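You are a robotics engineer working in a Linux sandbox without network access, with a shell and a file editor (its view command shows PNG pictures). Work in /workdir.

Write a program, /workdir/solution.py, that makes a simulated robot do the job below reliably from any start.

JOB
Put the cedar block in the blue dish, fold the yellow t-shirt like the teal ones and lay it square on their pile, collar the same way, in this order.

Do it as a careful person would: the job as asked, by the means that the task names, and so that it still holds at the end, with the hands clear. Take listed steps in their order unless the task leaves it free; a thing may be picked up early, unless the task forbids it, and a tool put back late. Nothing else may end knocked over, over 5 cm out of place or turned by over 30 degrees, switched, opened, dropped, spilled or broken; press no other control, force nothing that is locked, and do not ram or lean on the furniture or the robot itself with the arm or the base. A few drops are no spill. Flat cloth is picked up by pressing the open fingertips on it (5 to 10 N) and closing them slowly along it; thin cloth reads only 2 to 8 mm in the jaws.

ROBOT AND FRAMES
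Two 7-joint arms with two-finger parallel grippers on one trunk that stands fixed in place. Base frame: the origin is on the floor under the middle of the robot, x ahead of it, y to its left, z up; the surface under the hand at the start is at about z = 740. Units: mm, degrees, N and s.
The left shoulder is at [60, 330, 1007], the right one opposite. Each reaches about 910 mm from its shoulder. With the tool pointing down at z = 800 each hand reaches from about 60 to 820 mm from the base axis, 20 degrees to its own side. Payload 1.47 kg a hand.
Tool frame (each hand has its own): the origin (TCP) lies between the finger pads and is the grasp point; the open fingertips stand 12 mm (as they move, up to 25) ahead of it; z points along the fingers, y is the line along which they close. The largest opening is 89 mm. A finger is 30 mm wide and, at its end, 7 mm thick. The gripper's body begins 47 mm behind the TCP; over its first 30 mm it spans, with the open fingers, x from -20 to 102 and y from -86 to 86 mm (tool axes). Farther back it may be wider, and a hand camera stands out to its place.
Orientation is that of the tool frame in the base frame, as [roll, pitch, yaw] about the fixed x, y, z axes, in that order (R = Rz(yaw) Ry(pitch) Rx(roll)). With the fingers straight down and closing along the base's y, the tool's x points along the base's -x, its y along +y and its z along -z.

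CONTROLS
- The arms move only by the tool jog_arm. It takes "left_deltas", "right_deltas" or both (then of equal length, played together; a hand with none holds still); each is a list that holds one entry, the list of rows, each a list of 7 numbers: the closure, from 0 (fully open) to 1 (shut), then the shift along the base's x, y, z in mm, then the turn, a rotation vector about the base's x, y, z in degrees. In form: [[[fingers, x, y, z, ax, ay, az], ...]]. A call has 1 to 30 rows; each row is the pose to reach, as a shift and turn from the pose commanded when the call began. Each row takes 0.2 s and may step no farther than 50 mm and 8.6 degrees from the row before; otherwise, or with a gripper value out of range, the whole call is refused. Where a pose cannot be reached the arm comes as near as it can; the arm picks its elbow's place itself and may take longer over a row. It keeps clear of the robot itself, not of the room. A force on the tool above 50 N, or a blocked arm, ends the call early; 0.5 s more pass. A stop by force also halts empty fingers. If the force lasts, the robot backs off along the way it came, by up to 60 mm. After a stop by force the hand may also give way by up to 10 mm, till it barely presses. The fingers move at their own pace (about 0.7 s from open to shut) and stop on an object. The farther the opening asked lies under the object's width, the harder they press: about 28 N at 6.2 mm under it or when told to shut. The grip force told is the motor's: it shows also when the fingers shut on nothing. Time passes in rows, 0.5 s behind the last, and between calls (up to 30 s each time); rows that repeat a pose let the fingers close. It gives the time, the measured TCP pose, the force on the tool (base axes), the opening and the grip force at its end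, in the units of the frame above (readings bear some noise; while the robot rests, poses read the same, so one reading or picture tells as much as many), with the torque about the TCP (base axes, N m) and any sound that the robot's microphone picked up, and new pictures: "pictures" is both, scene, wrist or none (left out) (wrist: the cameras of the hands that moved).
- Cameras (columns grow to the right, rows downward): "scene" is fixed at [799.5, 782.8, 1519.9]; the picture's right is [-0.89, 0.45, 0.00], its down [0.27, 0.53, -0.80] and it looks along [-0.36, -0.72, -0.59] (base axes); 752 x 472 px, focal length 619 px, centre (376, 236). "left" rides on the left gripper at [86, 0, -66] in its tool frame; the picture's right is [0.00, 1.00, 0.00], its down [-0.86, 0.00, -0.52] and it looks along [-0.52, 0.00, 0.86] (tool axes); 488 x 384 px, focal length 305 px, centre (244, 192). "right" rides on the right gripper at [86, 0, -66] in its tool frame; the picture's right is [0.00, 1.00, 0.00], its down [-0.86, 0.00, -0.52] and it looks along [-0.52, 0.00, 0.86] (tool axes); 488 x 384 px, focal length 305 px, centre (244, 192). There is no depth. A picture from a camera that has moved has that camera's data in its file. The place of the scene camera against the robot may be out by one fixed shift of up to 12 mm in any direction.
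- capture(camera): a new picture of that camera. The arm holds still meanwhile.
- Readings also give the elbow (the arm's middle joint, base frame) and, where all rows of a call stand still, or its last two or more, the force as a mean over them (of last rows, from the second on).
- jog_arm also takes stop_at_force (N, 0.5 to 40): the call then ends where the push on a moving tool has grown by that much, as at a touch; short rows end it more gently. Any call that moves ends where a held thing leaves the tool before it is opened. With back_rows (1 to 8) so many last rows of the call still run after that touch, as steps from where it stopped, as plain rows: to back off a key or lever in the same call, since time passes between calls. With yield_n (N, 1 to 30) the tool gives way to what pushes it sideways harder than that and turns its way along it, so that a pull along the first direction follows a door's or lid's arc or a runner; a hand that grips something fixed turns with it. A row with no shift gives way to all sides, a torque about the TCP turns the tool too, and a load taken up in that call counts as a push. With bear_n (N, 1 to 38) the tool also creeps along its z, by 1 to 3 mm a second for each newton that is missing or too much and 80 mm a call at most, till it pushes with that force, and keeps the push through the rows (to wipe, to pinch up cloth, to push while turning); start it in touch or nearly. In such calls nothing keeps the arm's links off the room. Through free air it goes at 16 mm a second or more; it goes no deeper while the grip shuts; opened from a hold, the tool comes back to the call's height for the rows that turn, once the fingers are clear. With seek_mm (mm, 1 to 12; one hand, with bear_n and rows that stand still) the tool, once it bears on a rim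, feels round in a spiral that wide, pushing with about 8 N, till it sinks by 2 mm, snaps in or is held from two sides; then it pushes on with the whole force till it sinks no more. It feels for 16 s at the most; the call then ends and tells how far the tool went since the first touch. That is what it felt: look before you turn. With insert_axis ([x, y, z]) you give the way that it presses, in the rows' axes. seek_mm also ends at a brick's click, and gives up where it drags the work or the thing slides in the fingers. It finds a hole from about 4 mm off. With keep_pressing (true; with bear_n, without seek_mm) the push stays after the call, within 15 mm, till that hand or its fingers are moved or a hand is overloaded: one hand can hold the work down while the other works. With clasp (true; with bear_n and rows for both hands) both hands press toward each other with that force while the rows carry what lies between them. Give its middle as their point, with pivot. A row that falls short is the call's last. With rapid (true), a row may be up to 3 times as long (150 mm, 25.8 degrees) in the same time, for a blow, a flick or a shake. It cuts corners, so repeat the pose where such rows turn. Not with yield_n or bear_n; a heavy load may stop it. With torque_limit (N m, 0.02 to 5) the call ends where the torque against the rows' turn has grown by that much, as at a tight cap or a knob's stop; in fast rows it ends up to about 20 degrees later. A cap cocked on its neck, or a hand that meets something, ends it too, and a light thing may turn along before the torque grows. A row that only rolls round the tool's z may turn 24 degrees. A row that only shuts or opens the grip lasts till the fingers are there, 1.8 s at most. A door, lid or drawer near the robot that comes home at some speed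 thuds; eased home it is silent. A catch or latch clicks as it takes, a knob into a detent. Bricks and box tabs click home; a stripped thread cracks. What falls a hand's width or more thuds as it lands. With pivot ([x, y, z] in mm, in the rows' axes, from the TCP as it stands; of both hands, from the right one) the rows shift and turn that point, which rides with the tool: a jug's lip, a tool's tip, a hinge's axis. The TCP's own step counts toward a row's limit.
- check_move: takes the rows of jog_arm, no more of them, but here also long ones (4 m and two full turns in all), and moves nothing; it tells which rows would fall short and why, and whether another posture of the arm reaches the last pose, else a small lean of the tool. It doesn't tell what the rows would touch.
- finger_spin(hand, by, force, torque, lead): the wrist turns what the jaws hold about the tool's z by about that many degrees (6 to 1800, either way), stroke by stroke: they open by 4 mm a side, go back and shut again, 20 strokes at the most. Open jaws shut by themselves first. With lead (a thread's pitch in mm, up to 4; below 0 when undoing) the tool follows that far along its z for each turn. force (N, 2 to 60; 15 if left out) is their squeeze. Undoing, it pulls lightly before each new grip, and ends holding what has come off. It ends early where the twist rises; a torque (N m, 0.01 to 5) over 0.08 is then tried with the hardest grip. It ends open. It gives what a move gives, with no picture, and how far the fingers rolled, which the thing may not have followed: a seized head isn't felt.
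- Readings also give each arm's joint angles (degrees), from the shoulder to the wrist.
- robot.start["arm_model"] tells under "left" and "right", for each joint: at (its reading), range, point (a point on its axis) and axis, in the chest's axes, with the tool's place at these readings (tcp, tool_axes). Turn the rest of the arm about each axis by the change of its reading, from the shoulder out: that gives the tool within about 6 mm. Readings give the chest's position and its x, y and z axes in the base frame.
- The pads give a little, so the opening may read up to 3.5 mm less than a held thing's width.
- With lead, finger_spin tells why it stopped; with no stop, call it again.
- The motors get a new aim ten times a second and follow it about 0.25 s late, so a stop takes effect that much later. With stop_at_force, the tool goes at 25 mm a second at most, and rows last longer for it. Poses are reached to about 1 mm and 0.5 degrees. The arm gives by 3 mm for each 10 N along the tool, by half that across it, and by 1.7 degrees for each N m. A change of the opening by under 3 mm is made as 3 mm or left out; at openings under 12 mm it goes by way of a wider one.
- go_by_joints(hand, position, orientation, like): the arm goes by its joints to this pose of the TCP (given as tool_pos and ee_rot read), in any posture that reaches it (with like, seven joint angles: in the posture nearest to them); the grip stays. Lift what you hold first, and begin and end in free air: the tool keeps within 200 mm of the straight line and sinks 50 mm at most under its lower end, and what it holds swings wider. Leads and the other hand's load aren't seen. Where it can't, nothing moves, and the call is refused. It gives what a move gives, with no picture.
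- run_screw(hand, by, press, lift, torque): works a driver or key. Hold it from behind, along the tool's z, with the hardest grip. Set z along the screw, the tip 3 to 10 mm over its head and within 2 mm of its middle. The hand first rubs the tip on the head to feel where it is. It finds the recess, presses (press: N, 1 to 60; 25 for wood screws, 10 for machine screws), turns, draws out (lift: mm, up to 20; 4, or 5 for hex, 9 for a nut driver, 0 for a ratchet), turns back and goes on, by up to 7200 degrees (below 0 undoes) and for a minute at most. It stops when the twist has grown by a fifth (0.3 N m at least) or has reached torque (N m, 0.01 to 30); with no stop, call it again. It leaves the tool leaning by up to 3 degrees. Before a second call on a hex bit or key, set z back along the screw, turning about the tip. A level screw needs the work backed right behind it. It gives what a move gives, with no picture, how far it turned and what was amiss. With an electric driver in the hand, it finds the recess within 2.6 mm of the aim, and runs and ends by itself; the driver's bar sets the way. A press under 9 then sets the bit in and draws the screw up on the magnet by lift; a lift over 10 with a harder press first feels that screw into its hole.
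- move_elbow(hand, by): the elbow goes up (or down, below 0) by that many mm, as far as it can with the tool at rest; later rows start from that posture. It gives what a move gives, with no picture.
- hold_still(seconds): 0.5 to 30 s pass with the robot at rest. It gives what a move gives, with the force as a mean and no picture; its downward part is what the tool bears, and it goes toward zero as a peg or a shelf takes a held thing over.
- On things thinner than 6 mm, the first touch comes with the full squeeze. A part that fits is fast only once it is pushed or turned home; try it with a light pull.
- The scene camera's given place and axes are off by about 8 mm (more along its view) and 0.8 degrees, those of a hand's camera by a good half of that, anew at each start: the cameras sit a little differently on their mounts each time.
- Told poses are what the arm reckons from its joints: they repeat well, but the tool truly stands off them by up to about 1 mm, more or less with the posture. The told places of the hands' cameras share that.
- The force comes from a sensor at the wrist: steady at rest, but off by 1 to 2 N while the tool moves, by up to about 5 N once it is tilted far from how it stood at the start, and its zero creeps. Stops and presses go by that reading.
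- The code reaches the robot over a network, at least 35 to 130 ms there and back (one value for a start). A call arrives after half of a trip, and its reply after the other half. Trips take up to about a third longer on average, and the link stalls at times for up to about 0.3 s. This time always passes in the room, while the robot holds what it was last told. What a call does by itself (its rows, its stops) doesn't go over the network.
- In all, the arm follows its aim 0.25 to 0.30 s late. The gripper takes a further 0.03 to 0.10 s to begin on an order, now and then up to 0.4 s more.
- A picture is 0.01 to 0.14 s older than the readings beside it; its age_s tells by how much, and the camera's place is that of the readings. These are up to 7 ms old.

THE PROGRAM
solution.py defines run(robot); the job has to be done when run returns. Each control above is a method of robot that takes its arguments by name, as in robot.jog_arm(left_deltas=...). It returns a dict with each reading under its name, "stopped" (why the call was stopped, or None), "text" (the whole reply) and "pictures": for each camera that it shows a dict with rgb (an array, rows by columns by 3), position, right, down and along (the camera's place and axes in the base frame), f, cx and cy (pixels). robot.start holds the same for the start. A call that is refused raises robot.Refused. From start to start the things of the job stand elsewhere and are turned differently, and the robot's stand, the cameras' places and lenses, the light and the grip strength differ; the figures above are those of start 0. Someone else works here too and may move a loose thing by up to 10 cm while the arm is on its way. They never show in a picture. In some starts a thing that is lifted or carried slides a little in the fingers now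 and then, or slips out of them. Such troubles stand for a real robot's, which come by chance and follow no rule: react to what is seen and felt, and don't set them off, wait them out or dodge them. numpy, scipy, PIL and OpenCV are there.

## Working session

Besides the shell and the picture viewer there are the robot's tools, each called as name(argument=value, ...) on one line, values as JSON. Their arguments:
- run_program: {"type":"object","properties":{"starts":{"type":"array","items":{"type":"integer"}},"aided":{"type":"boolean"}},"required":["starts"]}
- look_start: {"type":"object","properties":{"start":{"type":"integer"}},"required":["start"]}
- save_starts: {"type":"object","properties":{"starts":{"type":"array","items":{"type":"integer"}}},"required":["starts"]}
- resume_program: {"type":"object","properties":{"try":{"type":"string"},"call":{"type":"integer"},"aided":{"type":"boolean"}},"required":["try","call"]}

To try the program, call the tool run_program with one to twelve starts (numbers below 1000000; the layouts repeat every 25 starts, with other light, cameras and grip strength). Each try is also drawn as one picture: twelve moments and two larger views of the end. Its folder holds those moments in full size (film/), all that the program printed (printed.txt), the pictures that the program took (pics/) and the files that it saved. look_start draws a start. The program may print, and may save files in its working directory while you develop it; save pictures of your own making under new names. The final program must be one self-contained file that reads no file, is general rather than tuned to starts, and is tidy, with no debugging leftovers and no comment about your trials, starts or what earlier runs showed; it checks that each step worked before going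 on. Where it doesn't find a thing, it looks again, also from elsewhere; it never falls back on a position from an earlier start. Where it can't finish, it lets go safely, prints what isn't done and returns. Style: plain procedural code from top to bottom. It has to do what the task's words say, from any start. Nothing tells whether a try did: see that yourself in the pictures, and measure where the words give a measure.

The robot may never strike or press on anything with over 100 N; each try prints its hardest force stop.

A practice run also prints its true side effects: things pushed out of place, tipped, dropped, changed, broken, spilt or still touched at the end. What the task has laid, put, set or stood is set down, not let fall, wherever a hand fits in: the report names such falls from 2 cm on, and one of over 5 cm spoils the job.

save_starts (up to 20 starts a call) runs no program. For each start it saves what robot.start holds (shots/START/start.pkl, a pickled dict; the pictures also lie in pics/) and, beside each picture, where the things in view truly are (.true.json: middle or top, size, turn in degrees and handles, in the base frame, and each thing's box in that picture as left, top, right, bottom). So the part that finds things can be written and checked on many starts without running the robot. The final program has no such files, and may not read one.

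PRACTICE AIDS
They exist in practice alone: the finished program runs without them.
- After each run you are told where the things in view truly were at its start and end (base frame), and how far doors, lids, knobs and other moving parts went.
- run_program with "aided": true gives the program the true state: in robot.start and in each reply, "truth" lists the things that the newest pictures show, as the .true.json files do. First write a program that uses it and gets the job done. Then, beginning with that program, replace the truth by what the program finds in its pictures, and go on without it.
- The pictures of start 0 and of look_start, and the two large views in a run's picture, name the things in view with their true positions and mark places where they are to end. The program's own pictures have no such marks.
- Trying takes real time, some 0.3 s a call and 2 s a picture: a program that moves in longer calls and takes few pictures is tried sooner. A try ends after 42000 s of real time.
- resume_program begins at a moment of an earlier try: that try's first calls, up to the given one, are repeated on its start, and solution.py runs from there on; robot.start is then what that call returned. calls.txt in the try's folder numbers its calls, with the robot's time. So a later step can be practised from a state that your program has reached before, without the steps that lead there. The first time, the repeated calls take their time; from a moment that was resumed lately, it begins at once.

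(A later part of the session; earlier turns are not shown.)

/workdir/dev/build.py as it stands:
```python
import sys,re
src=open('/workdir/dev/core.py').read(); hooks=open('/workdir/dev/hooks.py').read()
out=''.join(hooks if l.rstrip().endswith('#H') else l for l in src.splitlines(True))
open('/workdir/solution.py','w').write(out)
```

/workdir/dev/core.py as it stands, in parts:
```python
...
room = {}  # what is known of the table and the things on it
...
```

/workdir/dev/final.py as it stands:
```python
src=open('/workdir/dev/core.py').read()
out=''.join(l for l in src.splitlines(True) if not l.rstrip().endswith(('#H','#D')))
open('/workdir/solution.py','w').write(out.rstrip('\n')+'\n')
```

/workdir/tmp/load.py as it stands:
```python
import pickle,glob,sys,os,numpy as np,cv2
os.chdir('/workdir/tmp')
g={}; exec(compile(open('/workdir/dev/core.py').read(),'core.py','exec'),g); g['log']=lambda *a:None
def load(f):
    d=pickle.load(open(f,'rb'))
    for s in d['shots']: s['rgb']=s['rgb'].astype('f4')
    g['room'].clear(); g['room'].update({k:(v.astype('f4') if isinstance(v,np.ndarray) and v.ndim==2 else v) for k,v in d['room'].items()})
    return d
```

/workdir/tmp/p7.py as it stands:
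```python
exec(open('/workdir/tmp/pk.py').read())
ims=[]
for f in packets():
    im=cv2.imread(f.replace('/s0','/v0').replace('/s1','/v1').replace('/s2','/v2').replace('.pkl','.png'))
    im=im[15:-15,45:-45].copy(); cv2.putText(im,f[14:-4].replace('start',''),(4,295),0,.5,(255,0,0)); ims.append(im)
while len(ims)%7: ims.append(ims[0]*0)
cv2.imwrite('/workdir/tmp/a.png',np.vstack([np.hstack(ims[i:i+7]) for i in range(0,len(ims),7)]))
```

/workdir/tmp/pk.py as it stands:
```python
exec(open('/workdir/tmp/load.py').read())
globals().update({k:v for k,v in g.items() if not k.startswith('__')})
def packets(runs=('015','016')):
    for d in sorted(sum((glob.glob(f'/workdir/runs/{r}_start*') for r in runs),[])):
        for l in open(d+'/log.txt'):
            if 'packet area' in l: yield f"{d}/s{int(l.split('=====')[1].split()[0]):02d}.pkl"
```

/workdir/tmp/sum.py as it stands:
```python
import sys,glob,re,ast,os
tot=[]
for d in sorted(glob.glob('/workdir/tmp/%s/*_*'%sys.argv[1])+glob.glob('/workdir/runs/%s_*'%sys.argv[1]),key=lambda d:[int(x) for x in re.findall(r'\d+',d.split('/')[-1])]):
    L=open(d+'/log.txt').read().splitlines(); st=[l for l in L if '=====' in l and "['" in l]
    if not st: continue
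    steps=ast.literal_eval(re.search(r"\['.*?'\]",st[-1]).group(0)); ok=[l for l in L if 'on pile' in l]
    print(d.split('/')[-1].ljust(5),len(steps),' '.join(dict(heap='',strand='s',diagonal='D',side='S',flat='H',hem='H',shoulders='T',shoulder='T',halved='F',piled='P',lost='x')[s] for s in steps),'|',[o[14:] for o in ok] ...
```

```bash
cd /workdir; cat > tmp/t6.py <<'EOF'
exec(open('/workdir/tmp/load.py').read())
import re
g['sketch']=lambda *a:None
def hang(ways):
    ways=sorted((w for w in ways if w['cost']<400),key=lambda w:w['cost'])
    return ways and '%s c%d %s'%(ways[0]['name'],ways[0]['cost'],[p[0].round().tolist() for p in ways[0]['picks']])
g['hang']=hang; g['draw_out']=lambda shirt,pick:'strand %s'%pick[0].round()
def lop(shirt,chest):
    heading=chest[1]; fold=g['PRINT_DEPTH']+g['reach_of'](shirt,chest[0],heading+180,90)
    W=[w for side in (1,-1) for w in g['drape_ways'](lambda *p:g['on_chest'](chest,*p),heading,side,(56+18*(not g['hem_shows'](shirt,chest,side)),fold-20))]
    W=sorted(W,key=lambda w:w[0]); r='piled %s'%[(round(float(w[0])),w[1],list(w[3])[0][0]) for w in W]
    if W[0][0]>400: print('   no drape',r); return None
    return r
g['lay_on_pile']=lop
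for d0 in sorted(glob.glob('/workdir/runs/016_start*')):
    if sys.argv[1:] and d0[-3:] not in sys.argv[1:]: continue
    fs=sorted(glob.glob(d0+'/s*.pkl')); D=[pickle.load(open(f,'rb'))['steps'] for f in fs]
    for i,f in enumerate(fs):
        if D[i]==['piled'] or D[i][-1]=='strand': continue
        d=load(f); room=g['room']; room.setdefault('let_go_at',{})
        if D[i][-1]=='piled': room['let_go_at']={}
        view=g['top_view'](d['shots'],room['shirt_z']); shirt=g['patches'](view,g['YELLOW'],-70)[0]
        print(f[19:-4],D[i][-1],'-> was',D[i+1][-1] if i+1<len(D) else '', '| now',g['next_step'](d['steps'],d['shots'],view,shirt),flush=True)
EOF
(timeout 570 python3 tmp/t6.py 100 101 102 103 105 107 > tmp/o1.txt 2>&1 & timeout 570 python3 tmp/t6.py 104 106 108 109 110 111 > tmp/o2.txt 2>&1; wait); cat tmp/o1.txt tmp/o2.txt | cut -c1-150
```

```text
tart100/s01 heap -> was strand | now strand [ 704. -363.]
tart100/s04 diagonal -> was shoulder | now shoulder c38 [[559.0, -140.0], [446.0, -377.0]]
tart100/s05 shoulder -> was strand | now hem c13 [[445.0, -185.0], [396.0, -469.0]]
tart100/s07 diagonal -> was shoulder | now shoulder c23 [[554.0, -162.0], [482.0, -421.0]]
tart100/s08 shoulder -> was strand | now hem c37 [[421.0, -181.0], [442.0, -488.0]]
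tart100/s10 diagonal -> was shoulder | now shoulder c26 [[589.0, -143.0], [462.0, -395.0]]
tart100/s11 shoulder -> was halved | now halved c43 [[510.0, -192.0], [639.0, -452.0]]
tart100/s12 halved -> was halved | now halved c47 [[452.0, -173.0], [749.0, -133.0]]
tart100/s13 halved -> was piled | now piled [(16, 1, 'r'), (37, -1, 'r'), (152, -1, 'l'), (1632, 1, 'l')]
tart100/s15 piled -> was strand | now strand [520. -79.]
tart100/s18 diagonal -> was shoulder | now shoulder c23 [[546.0, -195.0], [448.0, -453.0]]
tart100/s19 shoulder -> was strand | now hem c12 [[424.0, -175.0], [435.0, -481.0]]
tart100/s21 diagonal -> was shoulder | now shoulder c24 [[575.0, -198.0], [476.0, -455.0]]
tart100/s22 shoulder -> was halved | now halved c45 [[524.0, -158.0], [626.0, -440.0]]
tart100/s23 halved -> was piled | now piled [(23, 1, 'r'), (34, -1, 'r'), (148, -1, 'l'), (1739, 1, 'l')]
tart101/s01 heap -> was strand | now strand [ 687. -339.]
tart101/s03 diagonal -> was hem | now hem c63 [[366.0, -260.0], [417.0, -553.0]]
tart101/s04 hem -> was strand | now strand [ 408. -456.]
tart101/s06 diagonal -> was shoulder | now shoulder c36 [[577.0, -170.0], [419.0, -327.0]]
tart101/s07 shoulder -> was halved | now halved c30 [[611.0, -160.0], [617.0, -450.0]]
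tart101/s08 halved -> was halved | now halved c39 [[436.0, -171.0], [735.0, -140.0]]
tart101/s09 halved -> was piled | now piled [(27, -1, 'r'), (59, 1, 'r'), (120, -1, 'l'), (1533, 1, 'l')]
tart101/s11 piled -> was strand | now strand [424.  95.]
tart101/s14 diagonal -> was strand | now strand [ 601. -526.]
tart101/s16 diagonal -> was strand | now strand [ 495. -471.]
tart101/s18 diagonal -> was strand | now strand [ 507. -466.]
tart101/s20 diagonal -> was shoulder | now shoulder c21 [[474.0, -174.0], [659.0, -383.0]]
tart101/s21 shoulder -> was halved | now halved c36 [[525.0, -163.0], [623.0, -430.0]]
tart101/s22 halved -> was piled | now piled [(7, -1, 'r'), (15, 1, 'r'), (110, -1, 'l'), (1721, 1, 'l')]
tart102/s01 heap -> was strand | now strand [ 684. -123.]
tart102/s04 diagonal -> was shoulder | now shoulder c11 [[693.0, 31.0], [511.0, -177.0]]
tart102/s05 shoulder -> was hem | now hem c28 [[484.0, 59.0], [436.0, -230.0]]
tart102/s06 hem -> was halved | now halved c51 [[504.0, 20.0], [588.0, -264.0]]
   no drape piled [(858, 1, 'r'), (1089, -1, 'r'), (5141, -1, 'l'), (5947, 1, 'l')]
tart102/s07 halved -> was piled | now halved c43 [[757.0, -17.0], [650.0, -298.0]]
tart103/s01 heap -> was strand | now strand [ 632. -541.]
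tart103/s03 diagonal -> was hem | now hem c11 [[565.0, -92.0], [588.0, -426.0]]
tart103/s04 hem -> was halved | now halved c83 [[408.0, -440.0], [649.0, -262.0]]
tart103/s05 halved -> was piled | now piled [(12, 1, 'l'), (64, -1, 'l'), (97, 1, 'r'), (1358, -1, 'r')]
tart105/s01 heap -> was strand | now strand [ 666. -303.]
tart105/s04 diagonal -> was shoulder | now shoulder c7 [[345.0, -27.0], [539.0, -233.0]]
tart105/s05 shoulder -> was halved | now halved c9 [[321.0, -294.0], [599.0, -347.0]]
tart105/s06 halved -> was halved | now halved c13 [[669.0, -46.0], [373.0, -82.0]]
tart105/s07 halved -> was strand | now strand [546. -28.]
tart105/s09 diagonal -> was hem | now hem c11 [[603.0, -67.0], [633.0, -363.0]]
tart105/s10 hem -> was halved | now halved c13 [[326.0, -221.0], [616.0, -278.0]]
tart105/s11 halved -> was piled | now piled [(5, 1, 'r'), (6, -1, 'r'), (18, 1, 'l'), (35, -1, 'l')]
tart107/s01 heap -> was strand | now strand [ 679. -456.]
tart107/s04 diagonal -> was shoulder | now shoulder c30 [[363.0, -260.0], [551.0, -459.0]]
tart107/s05 shoulder -> was halved | now halved c46 [[422.0, -286.0], [486.0, -575.0]]
tart107/s06 halved -> was piled | now piled [(55, -1, 'r'), (96, -1, 'l'), (1580, 1, 'r'), (2041, 1, 'l')]
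tart104/s01 heap -> was strand | now strand [ 747. -614.]
tart104/s03 diagonal -> was strand | now strand [ 687. -602.]
tart104/s05 diagonal -> was shoulder | now shoulder c81 [[442.0, -331.0], [660.0, -508.0]]
tart104/s06 shoulder -> was halved | now halved c107 [[365.0, -316.0], [629.0, -430.0]]
tart104/s07 halved -> was strand | now piled [(47, -1, 'r'), (117, -1, 'l'), (2303, 1, 'r'), (3211, 1, 'l')]
tart104/s09 diagonal -> was shoulder | now shoulder c107 [[382.0, -389.0], [638.0, -497.0]]
tart104/s10 shoulder -> was halved | now halved c174 [[495.0, -294.0], [538.0, -581.0]]
tart104/s11 halved -> was piled | now piled [(69, -1, 'r'), (159, 1, 'r'), (579, 1, 'l'), (1455, -1, 'l')]
tart104/s13 piled -> was strand | now strand [ 571. -368.]
tart104/s16 diagonal -> was strand | now strand [ 588. -562.]
tart104/s18 diagonal -> was shoulder | now shoulder c76 [[355.0, -315.0], [547.0, -490.0]]
tart104/s19 shoulder -> was strand | now strand [ 751. -387.]
tart104/s21 diagonal -> was shoulder | now shoulder c78 [[371.0, -355.0], [534.0, -581.0]]
tart104/s22 shoulder -> was strand | now strand [ 721. -507.]
tart104/s24 diagonal -> was shoulder | now shoulder c104 [[363.0, -299.0], [582.0, -445.0]]
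tart104/s25 shoulder -> was shoulder | now shoulder c154 [[580.0, -266.0], [688.0, -555.0]]
tart104/s26 shoulder -> was halved | now halved c132 [[469.0, -348.0], [490.0, -637.0]]
tart104/s27 halved -> was piled | now piled [(56, -1, 'r'), (253, 1, 'r'), (677, 1, 'l'), (1340, -1, 'l')]
tart106/s01 heap -> was strand | now strand [753. -82.]
tart106/s03 diagonal -> was hem | now hem c10 [[502.0, 12.0], [475.0, -281.0]]
tart106/s04 hem -> was shoulder | now shoulder c8 [[376.0, -44.0], [413.0, -291.0]]
tart106/s05 shoulder -> was halved | now halved c15 [[448.0, -5.0], [626.0, -241.0]]
tart106/s06 halved -> was piled | now piled [(5, 1, 'l'), (12, -1, 'l'), (37, 1, 'r'), (272, -1, 'r')]
tart106/s08 piled -> was strand | now strand [490. 274.]
tart106/s12 diagonal -> was hem | now hem c15 [[368.0, 170.0], [560.0, -57.0]]
tart106/s13 hem -> was shoulder | now shoulder c11 [[436.0, -76.0], [643.0, -75.0]]
tart106/s14 shoulder -> was halved | now halved c51 [[585.0, -308.0], [375.0, -93.0]]
tart106/s15 halved -> was piled | now piled [(17, 1, 'l'), (21, -1, 'l'), (60, 1, 'r'), (546, -1, 'r')]
tart106/s17 piled -> was strand | now strand [497. 338.]
tart106/s20 diagonal -> was shoulder | now shoulder c16 [[632.0, -129.0], [414.0, -300.0]]
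tart106/s21 shoulder -> was halved | now halved c19 [[615.0, 6.0], [632.0, -288.0]]
tart106/s22 halved -> was piled | now piled [(9, 1, 'l'), (14, -1, 'l'), (53, 1, 'r'), (494, -1, 'r')]
tart108/s01 heap -> was strand | now strand [ 726. -381.]
tart108/s04 diagonal -> was shoulder | now shoulder c22 [[510.0, -178.0], [358.0, -409.0]]
tart108/s05 shoulder -> was halved | now halved c28 [[488.0, -168.0], [557.0, -458.0]]
tart108/s06 halved -> was piled | now piled [(42, -1, 'r'), (56, 1, 'r'), (160, -1, 'l'), (1459, 1, 'l')]
tart109/s01 heap -> was strand | now strand [ 664. -357.]
tart109/s04 diagonal -> was shoulder | now shoulder c22 [[525.0, -125.0], [424.0, -382.0]]
tart109/s05 shoulder -> was halved | now halved c26 [[524.0, -100.0], [639.0, -365.0]]
tart109/s06 halved -> was piled | now piled [(7, 1, 'r'), (24, -1, 'r'), (123, -1, 'l'), (1182, 1, 'l')]
tart109/s08 piled -> was strand | now strand [437.  25.]
tart109/s12 diagonal -> was shoulder | now shoulder c22 [[576.0, -97.0], [442.0, -340.0]]
tart109/s13 shoulder -> was halved | now halved c25 [[490.0, -104.0], [625.0, -347.0]]
tart109/s14 halved -> was piled | now piled [(6, 1, 'r'), (23, -1, 'r'), (111, -1, 'l'), (1273, 1, 'l')]
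tart110/s01 heap -> was strand | now strand [ 647. -414.]
tart110/s04 diagonal -> was shoulder | now shoulder c4 [[381.0, -50.0], [572.0, -213.0]]
tart110/s05 shoulder -> was shoulder | now shoulder c4 [[607.0, -127.0], [748.0, -367.0]]
tart110/s06 shoulder -> was halved | now halved c16 [[506.0, -181.0], [634.0, -419.0]]
tart110/s07 halved -> was piled | now piled [(10, 1, 'r'), (16, 1, 'l'), (16, -1, 'r'), (47, -1, 'l')]
tart110/s09 piled -> was strand | now strand [442.  27.]
tart110/s12 diagonal -> was hem | now hem c32 [[509.0, -309.0], [369.0, -534.0]]
tart110/s13 hem -> was hem | now hem c18 [[404.0, -96.0], [680.0, -158.0]]
tart110/s14 hem -> was halved | now halved c15 [[385.0, -286.0], [669.0, -301.0]]
tart110/s15 halved -> was piled | now piled [(5, 1, 'r'), (19, 1, 'l'), (31, -1, 'r'), (62, -1, 'l')]
tart111/s01 heap -> was strand | now strand [ 772. -410.]
tart111/s04 diagonal -> was hem | now hem c19 [[655.0, -82.0], [574.0, -345.0]]
tart111/s05 hem -> was shoulder | now shoulder c29 [[459.0, -229.0], [545.0, -374.0]]
tart111/s06 shoulder -> was strand | now strand [758. -56.]
tart111/s08 diagonal -> was strand | now strand [ 605. -412.]
tart111/s10 diagonal -> was shoulder | now shoulder c33 [[619.0, -50.0], [532.0, -277.0]]
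tart111/s11 shoulder -> was halved | now halved c34 [[574.0, -124.0], [661.0, -393.0]]
tart111/s12 halved -> was piled | now piled [(10, 1, 'l'), (13, 1, 'r'), (24, -1, 'r'), (1302, -1, 'l')]
```

```bash
cd /workdir; cat sim/sweep.sh; timeout 560 sim/sweep.sh J "MOST_STEPS=12" 2:1 7:2 11:3 20:4 2>&1 | tail -5; python3 tmp/sum.py J | cut -c1-260; grep -l Traceback tmp/J/*/* tmp/J* 2>/dev/null | head
```

```text
#!/bin/bash
# sweep.sh TAG "opts" k...
T=$1; O=$2; shift 2; cd /workdir/sim; rm -f ../tmp/$T.txt
printf '%s\n' "$@" | OMP_NUM_THREADS=1 OPENBLAS_NUM_THREADS=1 xargs -P 2 -I{} sh -c "timeout 900 python3 go.py $T {} $O >> ../tmp/$T.txt 2>&1"
echo done >> ../tmp/$T.txt
2_1   6  s D T H F | ["off [-10.   6.  -3.  15.] out [6. 3. 6. 3.] [-76.  -9.   0.] {'turn': 0.03, 'coll': 0.27, 'edge': 0.68, 'size': 1.12, 'stic': 0.41, 'gaps': 0.0, 'pile': 0.28, 'lump': 0.75, 'crea': 0.0}"] []
7_2   12  s s D T F F s D s s D | [] []
11_3  6  s D T T F | ["off [-10.   7.   0.  10.] out [4. 1. 3. 5.] [-77. -10.  -0.] {'turn': 0.01, 'coll': 0.28, 'edge': 0.48, 'size': 0.91, 'stic': 0.34, 'gaps': 0.0, 'pile': 0.28, 'lump': 0.75, 'crea': 0.0}"] []
20_4  12  s s D s s D s s D T s | [] []
```

```bash
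cd /workdir; python3 dev/final.py; wc solution.py; python3 -m pyflakes solution.py 2>&1 | head; awk 'length>140' solution.py | wc -l;  awk 'length>130' solution.py | wc -l; awk 'length>120' solution.py | wc -l; grep -n "log(\|DEV\|sketch\|keep(\|packet(\|heard\|show(" solution.py; python3 - <<'EOF'
import ast,re
s=open('/workdir/solution.py').read(); t=ast.parse(s)
names=[n.name for n in t.body if isinstance(n,ast.FunctionDef)]+[x.id for n in t.body if isinstance(n,ast.Assign) for tg in n.targets for x in ast.walk(tg) if isinstance(x,ast.Name)]
print([n for n in names if len(re.findall(r'\b%s\b'%n,s))<2])
for f in ast.walk(t):
    if isinstance(f,ast.FunctionDef):
        st={x.id for x in ast.walk(f) if isinstance(x,ast.Name) and isinstance(x.ctx,ast.Store)}|{a.arg for a in f.args.args}; ld={x.id for x in ast.walk(f) if isinstance(x,ast.Name) and isinstance(x.ctx,ast.Load)}
        if st-ld-{'_'}: print(f.name,st-ld)
EOF
python3 dev/build.py
```

```text
 1313  8691 65149 solution.py
python3.13: No module named pyflakes
11
25
57
1171:        charts = [np.log(top_view([shot], room["pile_top"] + height, grid)[..., 2] + .05) for shot in shots]
1187:        lines |= cv2.filter2D(np.log(view[..., 2] + .02), -1, (groove - groove.mean()) / groove[groove > 0].sum()) > .05
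[]
```

```bash
cd /workdir; cp dev/core.py dev/core_r17.py; python3 dev/build.py; python3 -c "import ast;ast.parse(open('solution.py').read())"
```

```text
(no output)
```

run_program(starts=[112,116,117,123,127,113,114,115,118,119,120,121])

```text
start 112: the program ran to its end; ended at 1526 s after 520 calls; force stops 0; side effects: none; picture: runs/017_start112/film.png
truly, at the start (base frame, mm): cedar block middle [583.0, -326.0, 791.0], turned -103.0 degrees; blue dish top [391.0, -79.0, 744.0], turned 63.0 degrees; yellow t-shirt middle [565.0, -755.0, 775.0], its own corners (two of the hem, then the upper outer ends) [[586.0, -677.0, 742.0], [589.0, -755.0, 741.0], [465.0, -750.0, 741.0], [649.0, -710.0, 743.0]], the middle of its top edge [495.0, -834.0, 742.0], 17% lying open; blue dish middle [391.0, -79.0, 749.0], turned 153.0 degrees; folded teal t-shirt middle [576.0, -327.0, 771.0], turned -114.0 degrees; folded teal t-shirt middle [586.0, -322.0, 750.0], turned -117.0 degrees
truly, at the end (base frame, mm): cedar block middle [394.0, -82.0, 754.0], turned -28.0 degrees; blue dish top [391.0, -79.0, 744.0], turned 63.0 degrees; yellow t-shirt middle [596.0, -319.0, 796.0], its own corners (two of the hem, then the upper outer ends) [[707.0, -331.0, 790.0], [686.0, -413.0, 782.0], [588.0, -325.0, 790.0], [633.0, -310.0, 798.0]], the middle of its top edge [696.0, -375.0, 787.0], 28% lying open
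Not done: the shirt does not lie neatly folded on the pile.

start 116: the program ran to its end; ended at 1484 s after 514 calls; force stops 0; side effects: none; picture: runs/017_start116/film.png
truly, at the start (base frame, mm): cedar block middle [700.0, -138.0, 791.0], turned -56.0 degrees; blue dish top [458.0, -20.0, 744.0], turned 91.0 degrees; yellow t-shirt middle [673.0, -662.0, 775.0], its own corners (two of the hem, then the upper outer ends) [[679.0, -581.0, 742.0], [696.0, -658.0, 741.0], [574.0, -677.0, 741.0], [747.0, -603.0, 743.0]], the middle of its top edge [620.0, -754.0, 742.0], 17% lying open
truly, at the end (base frame, mm): cedar block middle [461.0, -18.0, 754.0], turned 0.0 degrees; blue dish top [458.0, -20.0, 744.0], turned 91.0 degrees; yellow t-shirt middle [678.0, -146.0, 797.0], its own corners (two of the hem, then the upper outer ends) [[761.0, -49.0, 783.0], [793.0, -146.0, 783.0], [678.0, -150.0, 782.0], [703.0, -144.0, 799.0]], the middle of its top edge [788.0, -113.0, 789.0], 28% lying open
The block is in the dish and the shirt lies folded on the pile.

start 117: the program ran to its end; ended at 276 s after 107 calls; force stops 0; side effects: none; picture: runs/017_start117/film.png
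truly, at the start (base frame, mm): cedar block middle [721.0, -96.0, 791.0], turned -81.0 degrees; blue dish top [733.0, 93.0, 744.0], turned 91.0 degrees; yellow t-shirt middle [797.0, -485.0, 775.0], its own corners (two of the hem, then the upper outer ends) [[787.0, -404.0, 742.0], [818.0, -476.0, 741.0], [702.0, -518.0, 741.0], [858.0, -412.0, 743.0]], the middle of its top edge [761.0, -585.0, 742.0], 17% lying open
truly, at the end (base frame, mm): cedar block middle [733.0, 95.0, 754.0], turned 2.0 degrees; blue dish top [733.0, 93.0, 744.0], turned 91.0 degrees; yellow t-shirt middle [711.0, -91.0, 796.0], its own corners (two of the hem, then the upper outer ends) [[838.0, -9.0, 777.0], [788.0, -73.0, 783.0], [734.0, -99.0, 782.0], [710.0, -113.0, 808.0]], the middle of its top edge [826.0, -90.0, 787.0], 27% lying open
The block is in the dish and the shirt lies folded on the pile.

start 123: the program ran to its end; ended at 1200 s after 431 calls; force stops 0; side effects: none; picture: runs/017_start123/film.png
truly, at the start (base frame, mm): cedar block middle [671.0, -43.0, 791.0], turned -87.0 degrees; blue dish top [731.0, 240.0, 744.0], turned 82.0 degrees; yellow t-shirt middle [814.0, -493.0, 775.0], its own corners (two of the hem, then the upper outer ends) [[806.0, -413.0, 742.0], [835.0, -485.0, 741.0], [718.0, -524.0, 741.0], [877.0, -422.0, 743.0]], the middle of its top edge [776.0, -592.0, 742.0], 17% lying open; folded teal t-shirt middle [665.0, -45.0, 771.0], turned -98.0 degrees; folded teal t-shirt middle [675.0, -49.0, 750.0], turned -101.0 degrees; blue dish middle [731.0, 240.0, 749.0], turned 172.0 degrees
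truly, at the end (base frame, mm): cedar block middle [734.0, 239.0, 754.0], turned -8.0 degrees; blue dish top [731.0, 240.0, 744.0], turned 82.0 degrees; yellow t-shirt middle [681.0, -29.0, 797.0], its own corners (two of the hem, then the upper outer ends) [[812.0, -21.0, 783.0], [753.0, -59.0, 783.0], [707.0, -41.0, 782.0], [706.0, -55.0, 807.0]], the middle of its top edge [793.0, -86.0, 779.0], 27% lying open
Not done: the shirt does not lie neatly folded on the pile.

start 127: the program ran to its end; ended at 364 s after 131 calls; force stops 0; side effects: none; picture: runs/017_start127/film.png
truly, at the start (base frame, mm): cedar block middle [568.0, 208.0, 791.0], turned -46.0 degrees; blue dish top [573.0, 454.0, 744.0], turned 99.0 degrees; yellow t-shirt middle [630.0, -214.0, 775.0], its own corners (two of the hem, then the upper outer ends) [[629.0, -133.0, 742.0], [652.0, -208.0, 741.0], [533.0, -237.0, 741.0], [698.0, -148.0, 743.0]], the middle of its top edge [584.0, -310.0, 742.0], 17% lying open; folded teal t-shirt middle [565.0, 203.0, 771.0], turned -57.0 degrees; folded teal t-shirt middle [570.0, 212.0, 750.0], turned -60.0 degrees; blue dish middle [573.0, 454.0, 749.0], turned -171.0 degrees
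truly, at the end (base frame, mm): cedar block middle [576.0, 451.0, 754.0], turned 8.0 degrees; blue dish top [573.0, 454.0, 744.0], turned 99.0 degrees; yellow t-shirt middle [566.0, 208.0, 794.0], its own corners (two of the hem, then the upper outer ends) [[647.0, 267.0, 784.0], [693.0, 234.0, 774.0], [599.0, 216.0, 789.0], [589.0, 185.0, 799.0]], the middle of its top edge [654.0, 284.0, 790.0], 29% lying open
The block is in the dish and the shirt lies folded on the pile.

start 113: the program ran to its end; ended at 872 s after 306 calls; force stops 0; side effects: none; picture: runs/017_start113/film.png
truly, at the start (base frame, mm): cedar block middle [506.0, 148.0, 791.0], turned -103.0 degrees; blue dish top [333.0, 418.0, 744.0], turned 126.0 degrees; yellow t-shirt middle [539.0, -323.0, 775.0], its own corners (two of the hem, then the upper outer ends) [[538.0, -242.0, 742.0], [561.0, -317.0, 741.0], [441.0, -346.0, 741.0], [608.0, -258.0, 743.0]], the middle of its top edge [493.0, -418.0, 742.0], 17% lying open; folded teal t-shirt middle [500.0, 148.0, 771.0], turned -114.0 degrees; folded teal t-shirt middle [510.0, 152.0, 750.0], turned -117.0 degrees; blue dish middle [333.0, 418.0, 749.0], turned -144.0 degrees
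truly, at the end (base frame, mm): cedar block middle [343.0, 427.0, 754.0], turned -145.0 degrees; blue dish top [333.0, 418.0, 744.0], turned 126.0 degrees; yellow t-shirt middle [510.0, 160.0, 797.0], its own corners (two of the hem, then the upper outer ends) [[601.0, 118.0, 783.0], [580.0, 65.0, 783.0], [520.0, 143.0, 782.0], [505.0, 125.0, 801.0]], the middle of its top edge [618.0, 111.0, 784.0], 26% lying open
The block is in the dish and the shirt lies folded on the pile.

start 114: the program ran to its end; ended at 1067 s after 377 calls; force stops 0; side effects: none; picture: runs/017_start114/film.png
truly, at the start (base frame, mm): cedar block middle [527.0, 41.0, 791.0], turned -96.0 degrees; blue dish top [429.0, 268.0, 744.0], turned 71.0 degrees; yellow t-shirt middle [592.0, -444.0, 775.0], its own corners (two of the hem, then the upper outer ends) [[593.0, -363.0, 742.0], [614.0, -439.0, 741.0], [494.0, -464.0, 741.0], [662.0, -381.0, 743.0]], the middle of its top edge [543.0, -539.0, 742.0], 17% lying open; folded teal t-shirt middle [521.0, 40.0, 771.0], turned -107.0 degrees; folded teal t-shirt middle [531.0, 40.0, 750.0], turned -109.0 degrees; blue dish middle [429.0, 268.0, 749.0], turned 161.0 degrees
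truly, at the end (base frame, mm): cedar block middle [434.0, 267.0, 754.0], turned -19.0 degrees; blue dish top [429.0, 268.0, 744.0], turned 71.0 degrees; yellow t-shirt middle [523.0, 47.0, 794.0], its own corners (two of the hem, then the upper outer ends) [[641.0, 34.0, 783.0], [607.0, -27.0, 782.0], [541.0, 32.0, 789.0], [519.0, 12.0, 802.0]], the middle of its top edge [636.0, 20.0, 791.0], 28% lying open
The block is in the dish and the shirt lies folded on the pile.

start 115: the program ran to its end; ended at 254 s after 90 calls; force stops 0; side effects: none; picture: runs/017_start115/film.png
truly, at the start (base frame, mm): cedar block middle [612.0, 36.0, 791.0], turned -48.0 degrees; blue dish top [648.0, 270.0, 744.0], turned 71.0 degrees; yellow t-shirt middle [628.0, -375.0, 776.0], its own corners (two of the hem, then the upper outer ends) [[650.0, -298.0, 742.0], [651.0, -376.0, 741.0], [528.0, -371.0, 741.0], [712.0, -332.0, 743.0]], the middle of its top edge [558.0, -455.0, 742.0], 17% lying open; folded teal t-shirt middle [609.0, 31.0, 771.0], turned -59.0 degrees; folded teal t-shirt middle [615.0, 39.0, 750.0], turned -61.0 degrees
truly, at the end (base frame, mm): cedar block middle [653.0, 265.0, 754.0], turned -19.0 degrees; blue dish top [648.0, 270.0, 744.0], turned 71.0 degrees; yellow t-shirt middle [604.0, 27.0, 795.0], its own corners (two of the hem, then the upper outer ends) [[681.0, 126.0, 783.0], [668.0, 58.0, 783.0], [644.0, 31.0, 782.0], [648.0, 21.0, 805.0]], the middle of its top edge [714.0, 95.0, 782.0], 29% lying open
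The block is in the dish and the shirt lies folded on the pile.

start 118: the program ran to its end; ended at 672 s after 243 calls; force stops 0; side effects: none; picture: runs/017_start118/film.png
truly, at the start (base frame, mm): cedar block middle [521.0, 57.0, 791.0], turned -108.0 degrees; blue dish top [571.0, 307.0, 744.0], turned 88.0 degrees; yellow t-shirt middle [633.0, -347.0, 775.0], its own corners (two of the hem, then the upper outer ends) [[652.0, -269.0, 742.0], [656.0, -347.0, 741.0], [532.0, -345.0, 741.0], [715.0, -301.0, 743.0]], the middle of its top edge [564.0, -429.0, 742.0], 17% lying open; folded teal t-shirt middle [515.0, 57.0, 771.0], turned -119.0 degrees; folded teal t-shirt middle [525.0, 61.0, 750.0], turned -121.0 degrees
truly, at the end (base frame, mm): cedar block middle [570.0, 303.0, 754.0], turned 177.0 degrees; blue dish top [571.0, 307.0, 744.0], turned 88.0 degrees; yellow t-shirt middle [514.0, 66.0, 795.0], its own corners (two of the hem, then the upper outer ends) [[621.0, 26.0, 783.0], [592.0, 3.0, 783.0], [542.0, 67.0, 782.0], [513.0, 31.0, 804.0]], the middle of its top edge [619.0, -2.0, 789.0], 27% lying open
The block is in the dish and the shirt lies folded on the pile.

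start 119: the program ran to its end; ended at 256 s after 111 calls; force stops 0; side effects: none; picture: runs/017_start119/film.png
truly, at the start (base frame, mm): cedar block middle [475.0, 37.0, 791.0], turned -66.0 degrees; blue dish top [495.0, 269.0, 744.0], turned 77.0 degrees; yellow t-shirt middle [665.0, -436.0, 775.0], its own corners (two of the hem, then the upper outer ends) [[664.0, -355.0, 742.0], [687.0, -430.0, 741.0], [567.0, -459.0, 741.0], [734.0, -371.0, 743.0]], the middle of its top edge [619.0, -532.0, 742.0], 17% lying open; folded teal t-shirt middle [470.0, 34.0, 771.0], turned -77.0 degrees; folded teal t-shirt middle [481.0, 46.0, 750.0], turned -79.0 degrees; blue dish middle [495.0, 269.0, 749.0], turned 167.0 degrees
truly, at the end (base frame, mm): cedar block middle [495.0, 266.0, 754.0], turned -13.0 degrees; blue dish top [495.0, 269.0, 744.0], turned 77.0 degrees; yellow t-shirt middle [465.0, 40.0, 793.0], its own corners (two of the hem, then the upper outer ends) [[580.0, 98.0, 783.0], [586.0, 27.0, 783.0], [479.0, 37.0, 782.0], [500.0, 9.0, 796.0]], the middle of its top edge [580.0, 68.0, 788.0], 29% lying open
The block is in the dish and the shirt lies folded on the pile.

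start 120: the program ran to its end; ended at 282 s after 100 calls; force stops 0; side effects: none; picture: runs/017_start120/film.png
truly, at the start (base frame, mm): cedar block middle [633.0, 77.0, 791.0], turned -79.0 degrees; blue dish top [433.0, 311.0, 744.0], turned 86.0 degrees; yellow t-shirt middle [676.0, -392.0, 775.0], its own corners (two of the hem, then the upper outer ends) [[672.0, -312.0, 742.0], [698.0, -385.0, 741.0], [580.0, -419.0, 741.0], [742.0, -325.0, 743.0]], the middle of its top edge [634.0, -490.0, 742.0], 17% lying open; blue dish middle [433.0, 311.0, 749.0], turned 176.0 degrees; folded teal t-shirt middle [627.0, 75.0, 771.0], turned -90.0 degrees; folded teal t-shirt middle [636.0, 78.0, 750.0], turned -93.0 degrees
truly, at the end (base frame, mm): cedar block middle [442.0, 311.0, 754.0], turned -5.0 degrees; blue dish top [433.0, 311.0, 744.0], turned 86.0 degrees; yellow t-shirt middle [630.0, 83.0, 793.0], its own corners (two of the hem, then the upper outer ends) [[750.0, 116.0, 778.0], [739.0, 38.0, 791.0], [647.0, 118.0, 796.0], [657.0, 88.0, 782.0]], the middle of its top edge [750.0, 72.0, 786.0], 28% lying open
The block is in the dish and the shirt lies folded on the pile.

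start 121: the program ran to its end; ended at 211 s after 79 calls; force stops 0; side effects: none; picture: runs/017_start121/film.png
truly, at the start (base frame, mm): cedar block middle [607.0, 174.0, 791.0], turned -84.0 degrees; blue dish top [637.0, 430.0, 744.0], turned 90.0 degrees; yellow t-shirt middle [770.0, -311.0, 775.0], its own corners (two of the hem, then the upper outer ends) [[769.0, -230.0, 742.0], [792.0, -305.0, 741.0], [672.0, -334.0, 741.0], [839.0, -246.0, 743.0]], the middle of its top edge [724.0, -407.0, 742.0], 17% lying open; folded teal t-shirt middle [601.0, 172.0, 771.0], turned -95.0 degrees; folded teal t-shirt middle [610.0, 170.0, 750.0], turned -98.0 degrees
truly, at the end (base frame, mm): cedar block middle [644.0, 430.0, 754.0], turned 0.0 degrees; blue dish top [637.0, 430.0, 744.0], turned 90.0 degrees; yellow t-shirt middle [604.0, 186.0, 791.0], its own corners (two of the hem, then the upper outer ends) [[727.0, 238.0, 775.0], [710.0, 146.0, 783.0], [622.0, 219.0, 796.0], [648.0, 192.0, 789.0]], the middle of its top edge [722.0, 157.0, 788.0], 30% lying open
The block is in the dish and the shirt lies folded on the pile.
```

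```bash
cd /workdir; python3 tmp/sum.py 017 | sed 's/| \[.*//' ; for d in runs/017_start*; do echo $d $(tail -n 3 $d/log.txt | grep -o "W[0-9]*" | tail -1); grep "on pile" $d/log.txt | sed "s/'//g" | cut -c1-215; done
```

```text
017_start112 40  s s D T F F s D s s D H F P s s D T F P s s s D T F P s s s D s s D T s D T F 
017_start113 25  s s D T H F P s s s D T F F s D T F F s D T T F 
017_start114 31  s s D T H F P s s D s s D s D T H F P s s D T F P s s D H F 
017_start115 6  s s D T F 
017_start116 39  s D H H F P s s D s s s D s s s D s s s D T s D s s D s s s D H H H s D T F 
017_start117 7  s s D T T F 
017_start118 19  s s D T F P s s D T T F P s s D T F 
017_start119 6  s D H T F 
017_start120 7  s s D H H F 
017_start121 5  s D T F 
017_start123 35  s s D T F P s s s s s D s D T F F P s s D T F P s D s D s D s D T F 
017_start127 10  s s D H s D T H F 
runs/017_start112
553.7 on pile off [-28.   2.  27. -11.] out [16.  2. 14. 18.] [-88.  -6.  -5.] {turn: 0.42, coll: 0.23, edge: 1.29, size: 0.45, stic: 1.23, gaps: 0.59, pile: 0.56, lump: 0.79, crea: 1.25}
789.1 on pile off [-5. -7. -3. 11.] out [2. 1. 8. 9.] [-77.  -3.   2.] {turn: 0.18, coll: 0.26, edge: 0.49, size: 0.43, stic: 0.63, gaps: 0.15, pile: 0.0, lump: 0.72, crea: 1.88}
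1040.0 on pile off [-7.  7.  4. -1.] out [11.  9.  5. 24.] [-67.   4.   1.] {turn: 0.11, coll: 0.12, edge: 0.3, size: 0.27, stic: 1.62, gaps: 0.59, pile: 0.0, lump: 0.91, crea: 2.08}
1522.2 on pile off [-7. -0. -8.  1.] out [7. 4. 8. 6.] [-74.  -4.  -7.] {turn: 0.61, coll: 0.31, edge: 0.35, size: 0.76, stic: 0.53, gaps: 0.0, pile: 0.0, lump: 0.75, crea: 1.28}
runs/017_start113
274.8 on pile off [ -9.   8.   3. -12.] out [10.  6.  4.  8.] [-75.   9.   3.] {turn: 0.23, coll: 0.93, edge: 0.56, size: 0.31, stic: 0.53, gaps: 0.3, pile: 0.4, lump: 0.87, crea: 1.62}
867.4 on pile off [  0.   0.  -6. -13.] out [14.  2.  8.  3.] [-63.   1.   2.] {turn: 0.19, coll: 0.23, edge: 0.6, size: 0.67, stic: 0.72, gaps: 0.0, pile: 0.0, lump: 0.91, crea: 0.81}
runs/017_start114
664.9 on pile off [  8.  10. -10.  15.] out [ 6.  3.  6. 10.] [-64.  -9.   7.] {turn: 0.61, coll: 0.16, edge: 0.68, size: 1.33, stic: 0.67, gaps: 0.74, pile: 0.56, lump: 0.87, crea: 0.52}
855.6 on pile off [ 1. -1. -1.  5.] out [ 9.  6.  8. 22.] [-65.  -5.   6.] {turn: 0.5, coll: 0.06, edge: 0.23, size: 0.22, stic: 1.47, gaps: 0.0, pile: 0.0, lump: 0.64, crea: 0.09}
1063.4 on pile off [ 9.  2. -6. -6.] out [6. 1. 8. 2.] [-73.  -4.   2.] {turn: 0.16, coll: 0.09, edge: 0.41, size: 0.17, stic: 0.53, gaps: 0.0, pile: 0.0, lump: 0.64, crea: 0.25}
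runs/017_start115
250.6 on pile off [ 1. -0.  6. -4.] out [13.  6.  3.  3.] [-66.  -2.   6.] {turn: 0.47, coll: 0.16, edge: 0.27, size: 0.39, stic: 0.65, gaps: 0.0, pile: 0.0, lump: 0.57, crea: 0.26}
runs/017_start116
255.4 on pile off [-14.   9.  16.   5.] out [11. 13. 24.  6.] [-81.   5.  -3.] {turn: 0.29, coll: 0.12, edge: 0.73, size: 0.71, stic: 1.57, gaps: 0.0, pile: 0.0, lump: 0.91, crea: 0.0}
1480.0 on pile off [-18.   4.  15.   4.] out [10.  2.  8.  3.] [-90.   8.  -8.] {turn: 0.63, coll: 0.54, edge: 0.8, size: 0.46, stic: 0.52, gaps: 0.15, pile: 0.0, lump: 0.83, crea: 0.81}
runs/017_start117
271.0 on pile off [-4.  3. -4. -8.] out [6. 3. 9. 1.] [-68.  -4.  -0.] {turn: 0.01, coll: 0.06, edge: 0.38, size: 0.42, stic: 0.58, gaps: 0.0, pile: 0.0, lump: 0.53, crea: 0.07}
runs/017_start118
240.6 on pile off [11. -0. -4.  1.] out [7. 6. 5. 2.] [-70.  -3.   5.] {turn: 0.45, coll: 0.11, edge: 0.5, size: 0.36, stic: 0.39, gaps: 0.0, pile: 0.0, lump: 0.91, crea: 0.23}
667.4 on pile off [ 8.  2.  2. -8.] out [8. 2. 8. 3.] [-72.  -3.   1.] {turn: 0.09, coll: 0.32, edge: 0.37, size: 0.5, stic: 0.51, gaps: 0.0, pile: 0.0, lump: 0.83, crea: 0.29}
runs/017_start119
252.1 on pile off [ 5.  4.  2. -1.] out [6. 2. 2. 1.] [-76.   3.   0.] {turn: 0.02, coll: 0.03, edge: 0.22, size: 0.36, stic: 0.3, gaps: 0.0, pile: 0.0, lump: 0.57, crea: 0.05}
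runs/017_start120
277.2 on pile off [ 8.  6. -6. -2.] out [9. 1. 4. 2.] [-70.   8.  -1.] {turn: 0.07, coll: 0.03, edge: 0.35, size: 0.21, stic: 0.44, gaps: 0.0, pile: 0.0, lump: 0.49, crea: 0.01}
runs/017_start121
205.9 on pile off [ 2. 16. -5. -2.] out [9. 2. 1. 1.] [-71.   3.  -2.] {turn: 0.21, coll: 0.44, edge: 0.72, size: 0.74, stic: 0.47, gaps: 0.0, pile: 0.0, lump: 0.38, crea: 0.01}
runs/017_start123
241.0 on pile off [-6.  2.  7.  1.] out [12.  2. 12.  9.] [-81.  -2.  -2.] {turn: 0.14, coll: 0.03, edge: 0.31, size: 0.12, stic: 0.78, gaps: 0.0, pile: 0.0, lump: 0.87, crea: 0.42}
628.1 on pile off [ 5. 17.  0.  3.] out [8. 3. 9. 3.] [-63.   4.   4.] {turn: 0.32, coll: 0.05, edge: 0.79, size: 1.07, stic: 0.63, gaps: 0.0, pile: 0.0, lump: 0.79, crea: 0.46}
822.7 on pile off [-4. 36. 10.  2.] out [11. 17.  5.  9.] [-71.   1.  -2.] {turn: 0.19, coll: 0.65, edge: 1.62, size: 1.96, stic: 1.13, gaps: 1.33, pile: 0.0, lump: 0.79, crea: 1.04}
1195.7 on pile off [ 6.  6. -4. -4.] out [10.  2.  4.  7.] [-65.   9.   0.] {turn: 0.04, coll: 0.7, edge: 0.29, size: 0.11, stic: 0.48, gaps: 0.0, pile: 0.0, lump: 0.94, crea: 1.15}
runs/017_start127
359.4 on pile off [ 4. -2. -8.  9.] out [11.  8. 13.  4.] [-64.  -6.   6.] {turn: 0.5, coll: 0.45, edge: 0.4, size: 0.36, stic: 0.83, gaps: 0.3, pile: 0.0, lump: 0.72, crea: 0.09}
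```

```bash
cd /workdir; sed -i "s/def packets(runs=('015','016'))/def packets(runs=os.environ.get('R','015,016,017').split(','))/" tmp/pk.py; R=017 python3 tmp/p7.py
```

```text
[ WARN:0@0.627] global loadsave.cpp:275 findDecoder imread_('/workdir/runs/017_start112/s30.png'): can't open/read file: check file path/integrity
Traceback (most recent call last):
  File "/workdir/tmp/p7.py", line 5, in <module>
    im=im[15:-15,45:-45].copy(); cv2.putText(im,f[14:-4].replace('start',''),(4,295),0,.5,(255,0,0)); ims.append(im)
       ~~^^^^^^^^^^^^^^^
TypeError: 'NoneType' object is not subscriptable
```

View /workdir/tmp/a.png

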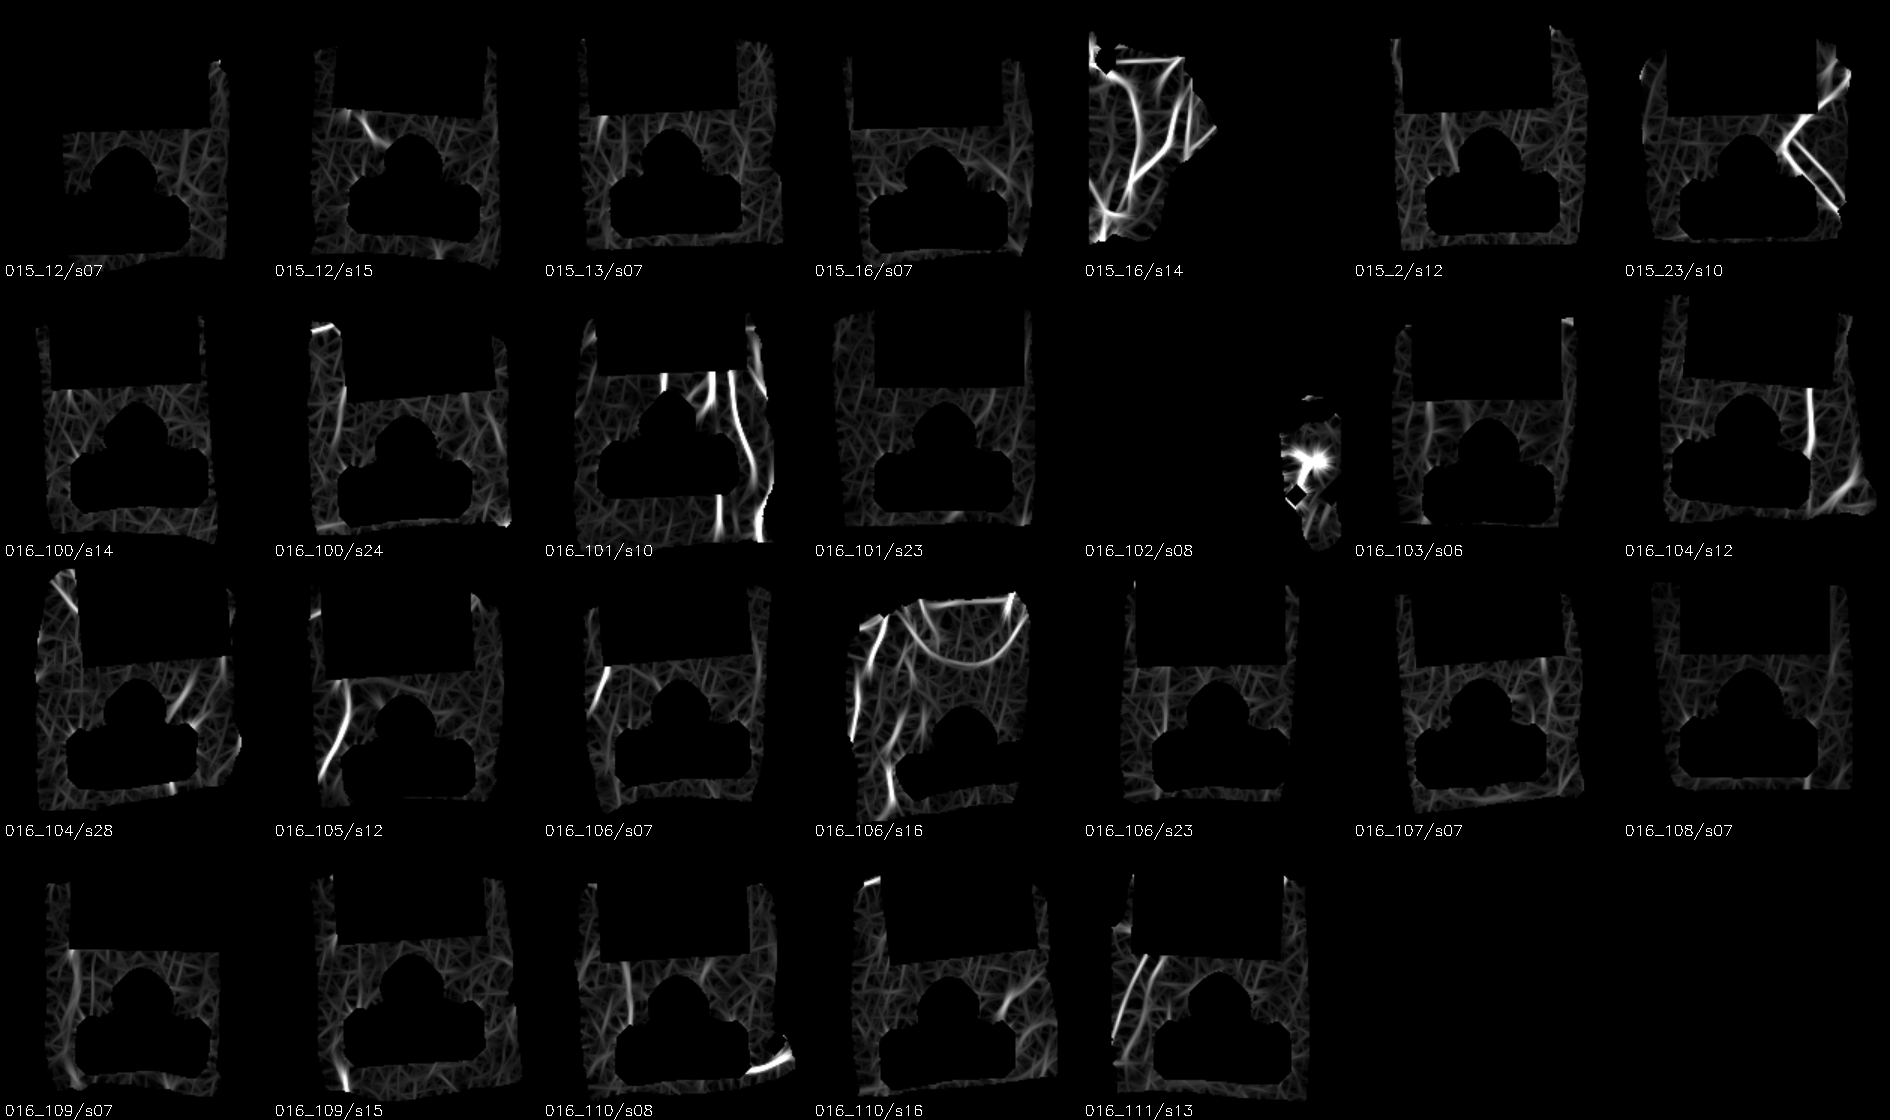

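```bash
cd /workdir; sed -i "s#im=cv2.imread(.*#im=cv2.imread(f[:-7]+'v'+f[-6:-4]+'.png')#" tmp/p7.py; R=017 python3 tmp/p7.py; for d in runs/017_start*; do echo $d $(grep -o "W[0-9]*$" $d/log.txt | tail -1) $(stat -c %y $d/log.txt | cut -c6-19); done
```

```text
runs/017_start112 W32403 12-30 04:59:04
runs/017_start113 W22448 12-30 02:12:20
runs/017_start114 W27210 12-30 03:31:43
runs/017_start115 W7224 12-29 21:58:37
runs/017_start116 W31981 12-30 04:51:14
runs/017_start117 W6669 12-29 21:50:08
runs/017_start118 W18857 12-30 01:12:31
runs/017_start119 W6499 12-29 21:46:31
runs/017_start120 W7298 12-29 22:00:42
runs/017_start121 W5549 12-29 21:31:38
runs/017_start123 W29859 12-30 04:16:37
runs/017_start127 W10812 12-29 22:59:17
```

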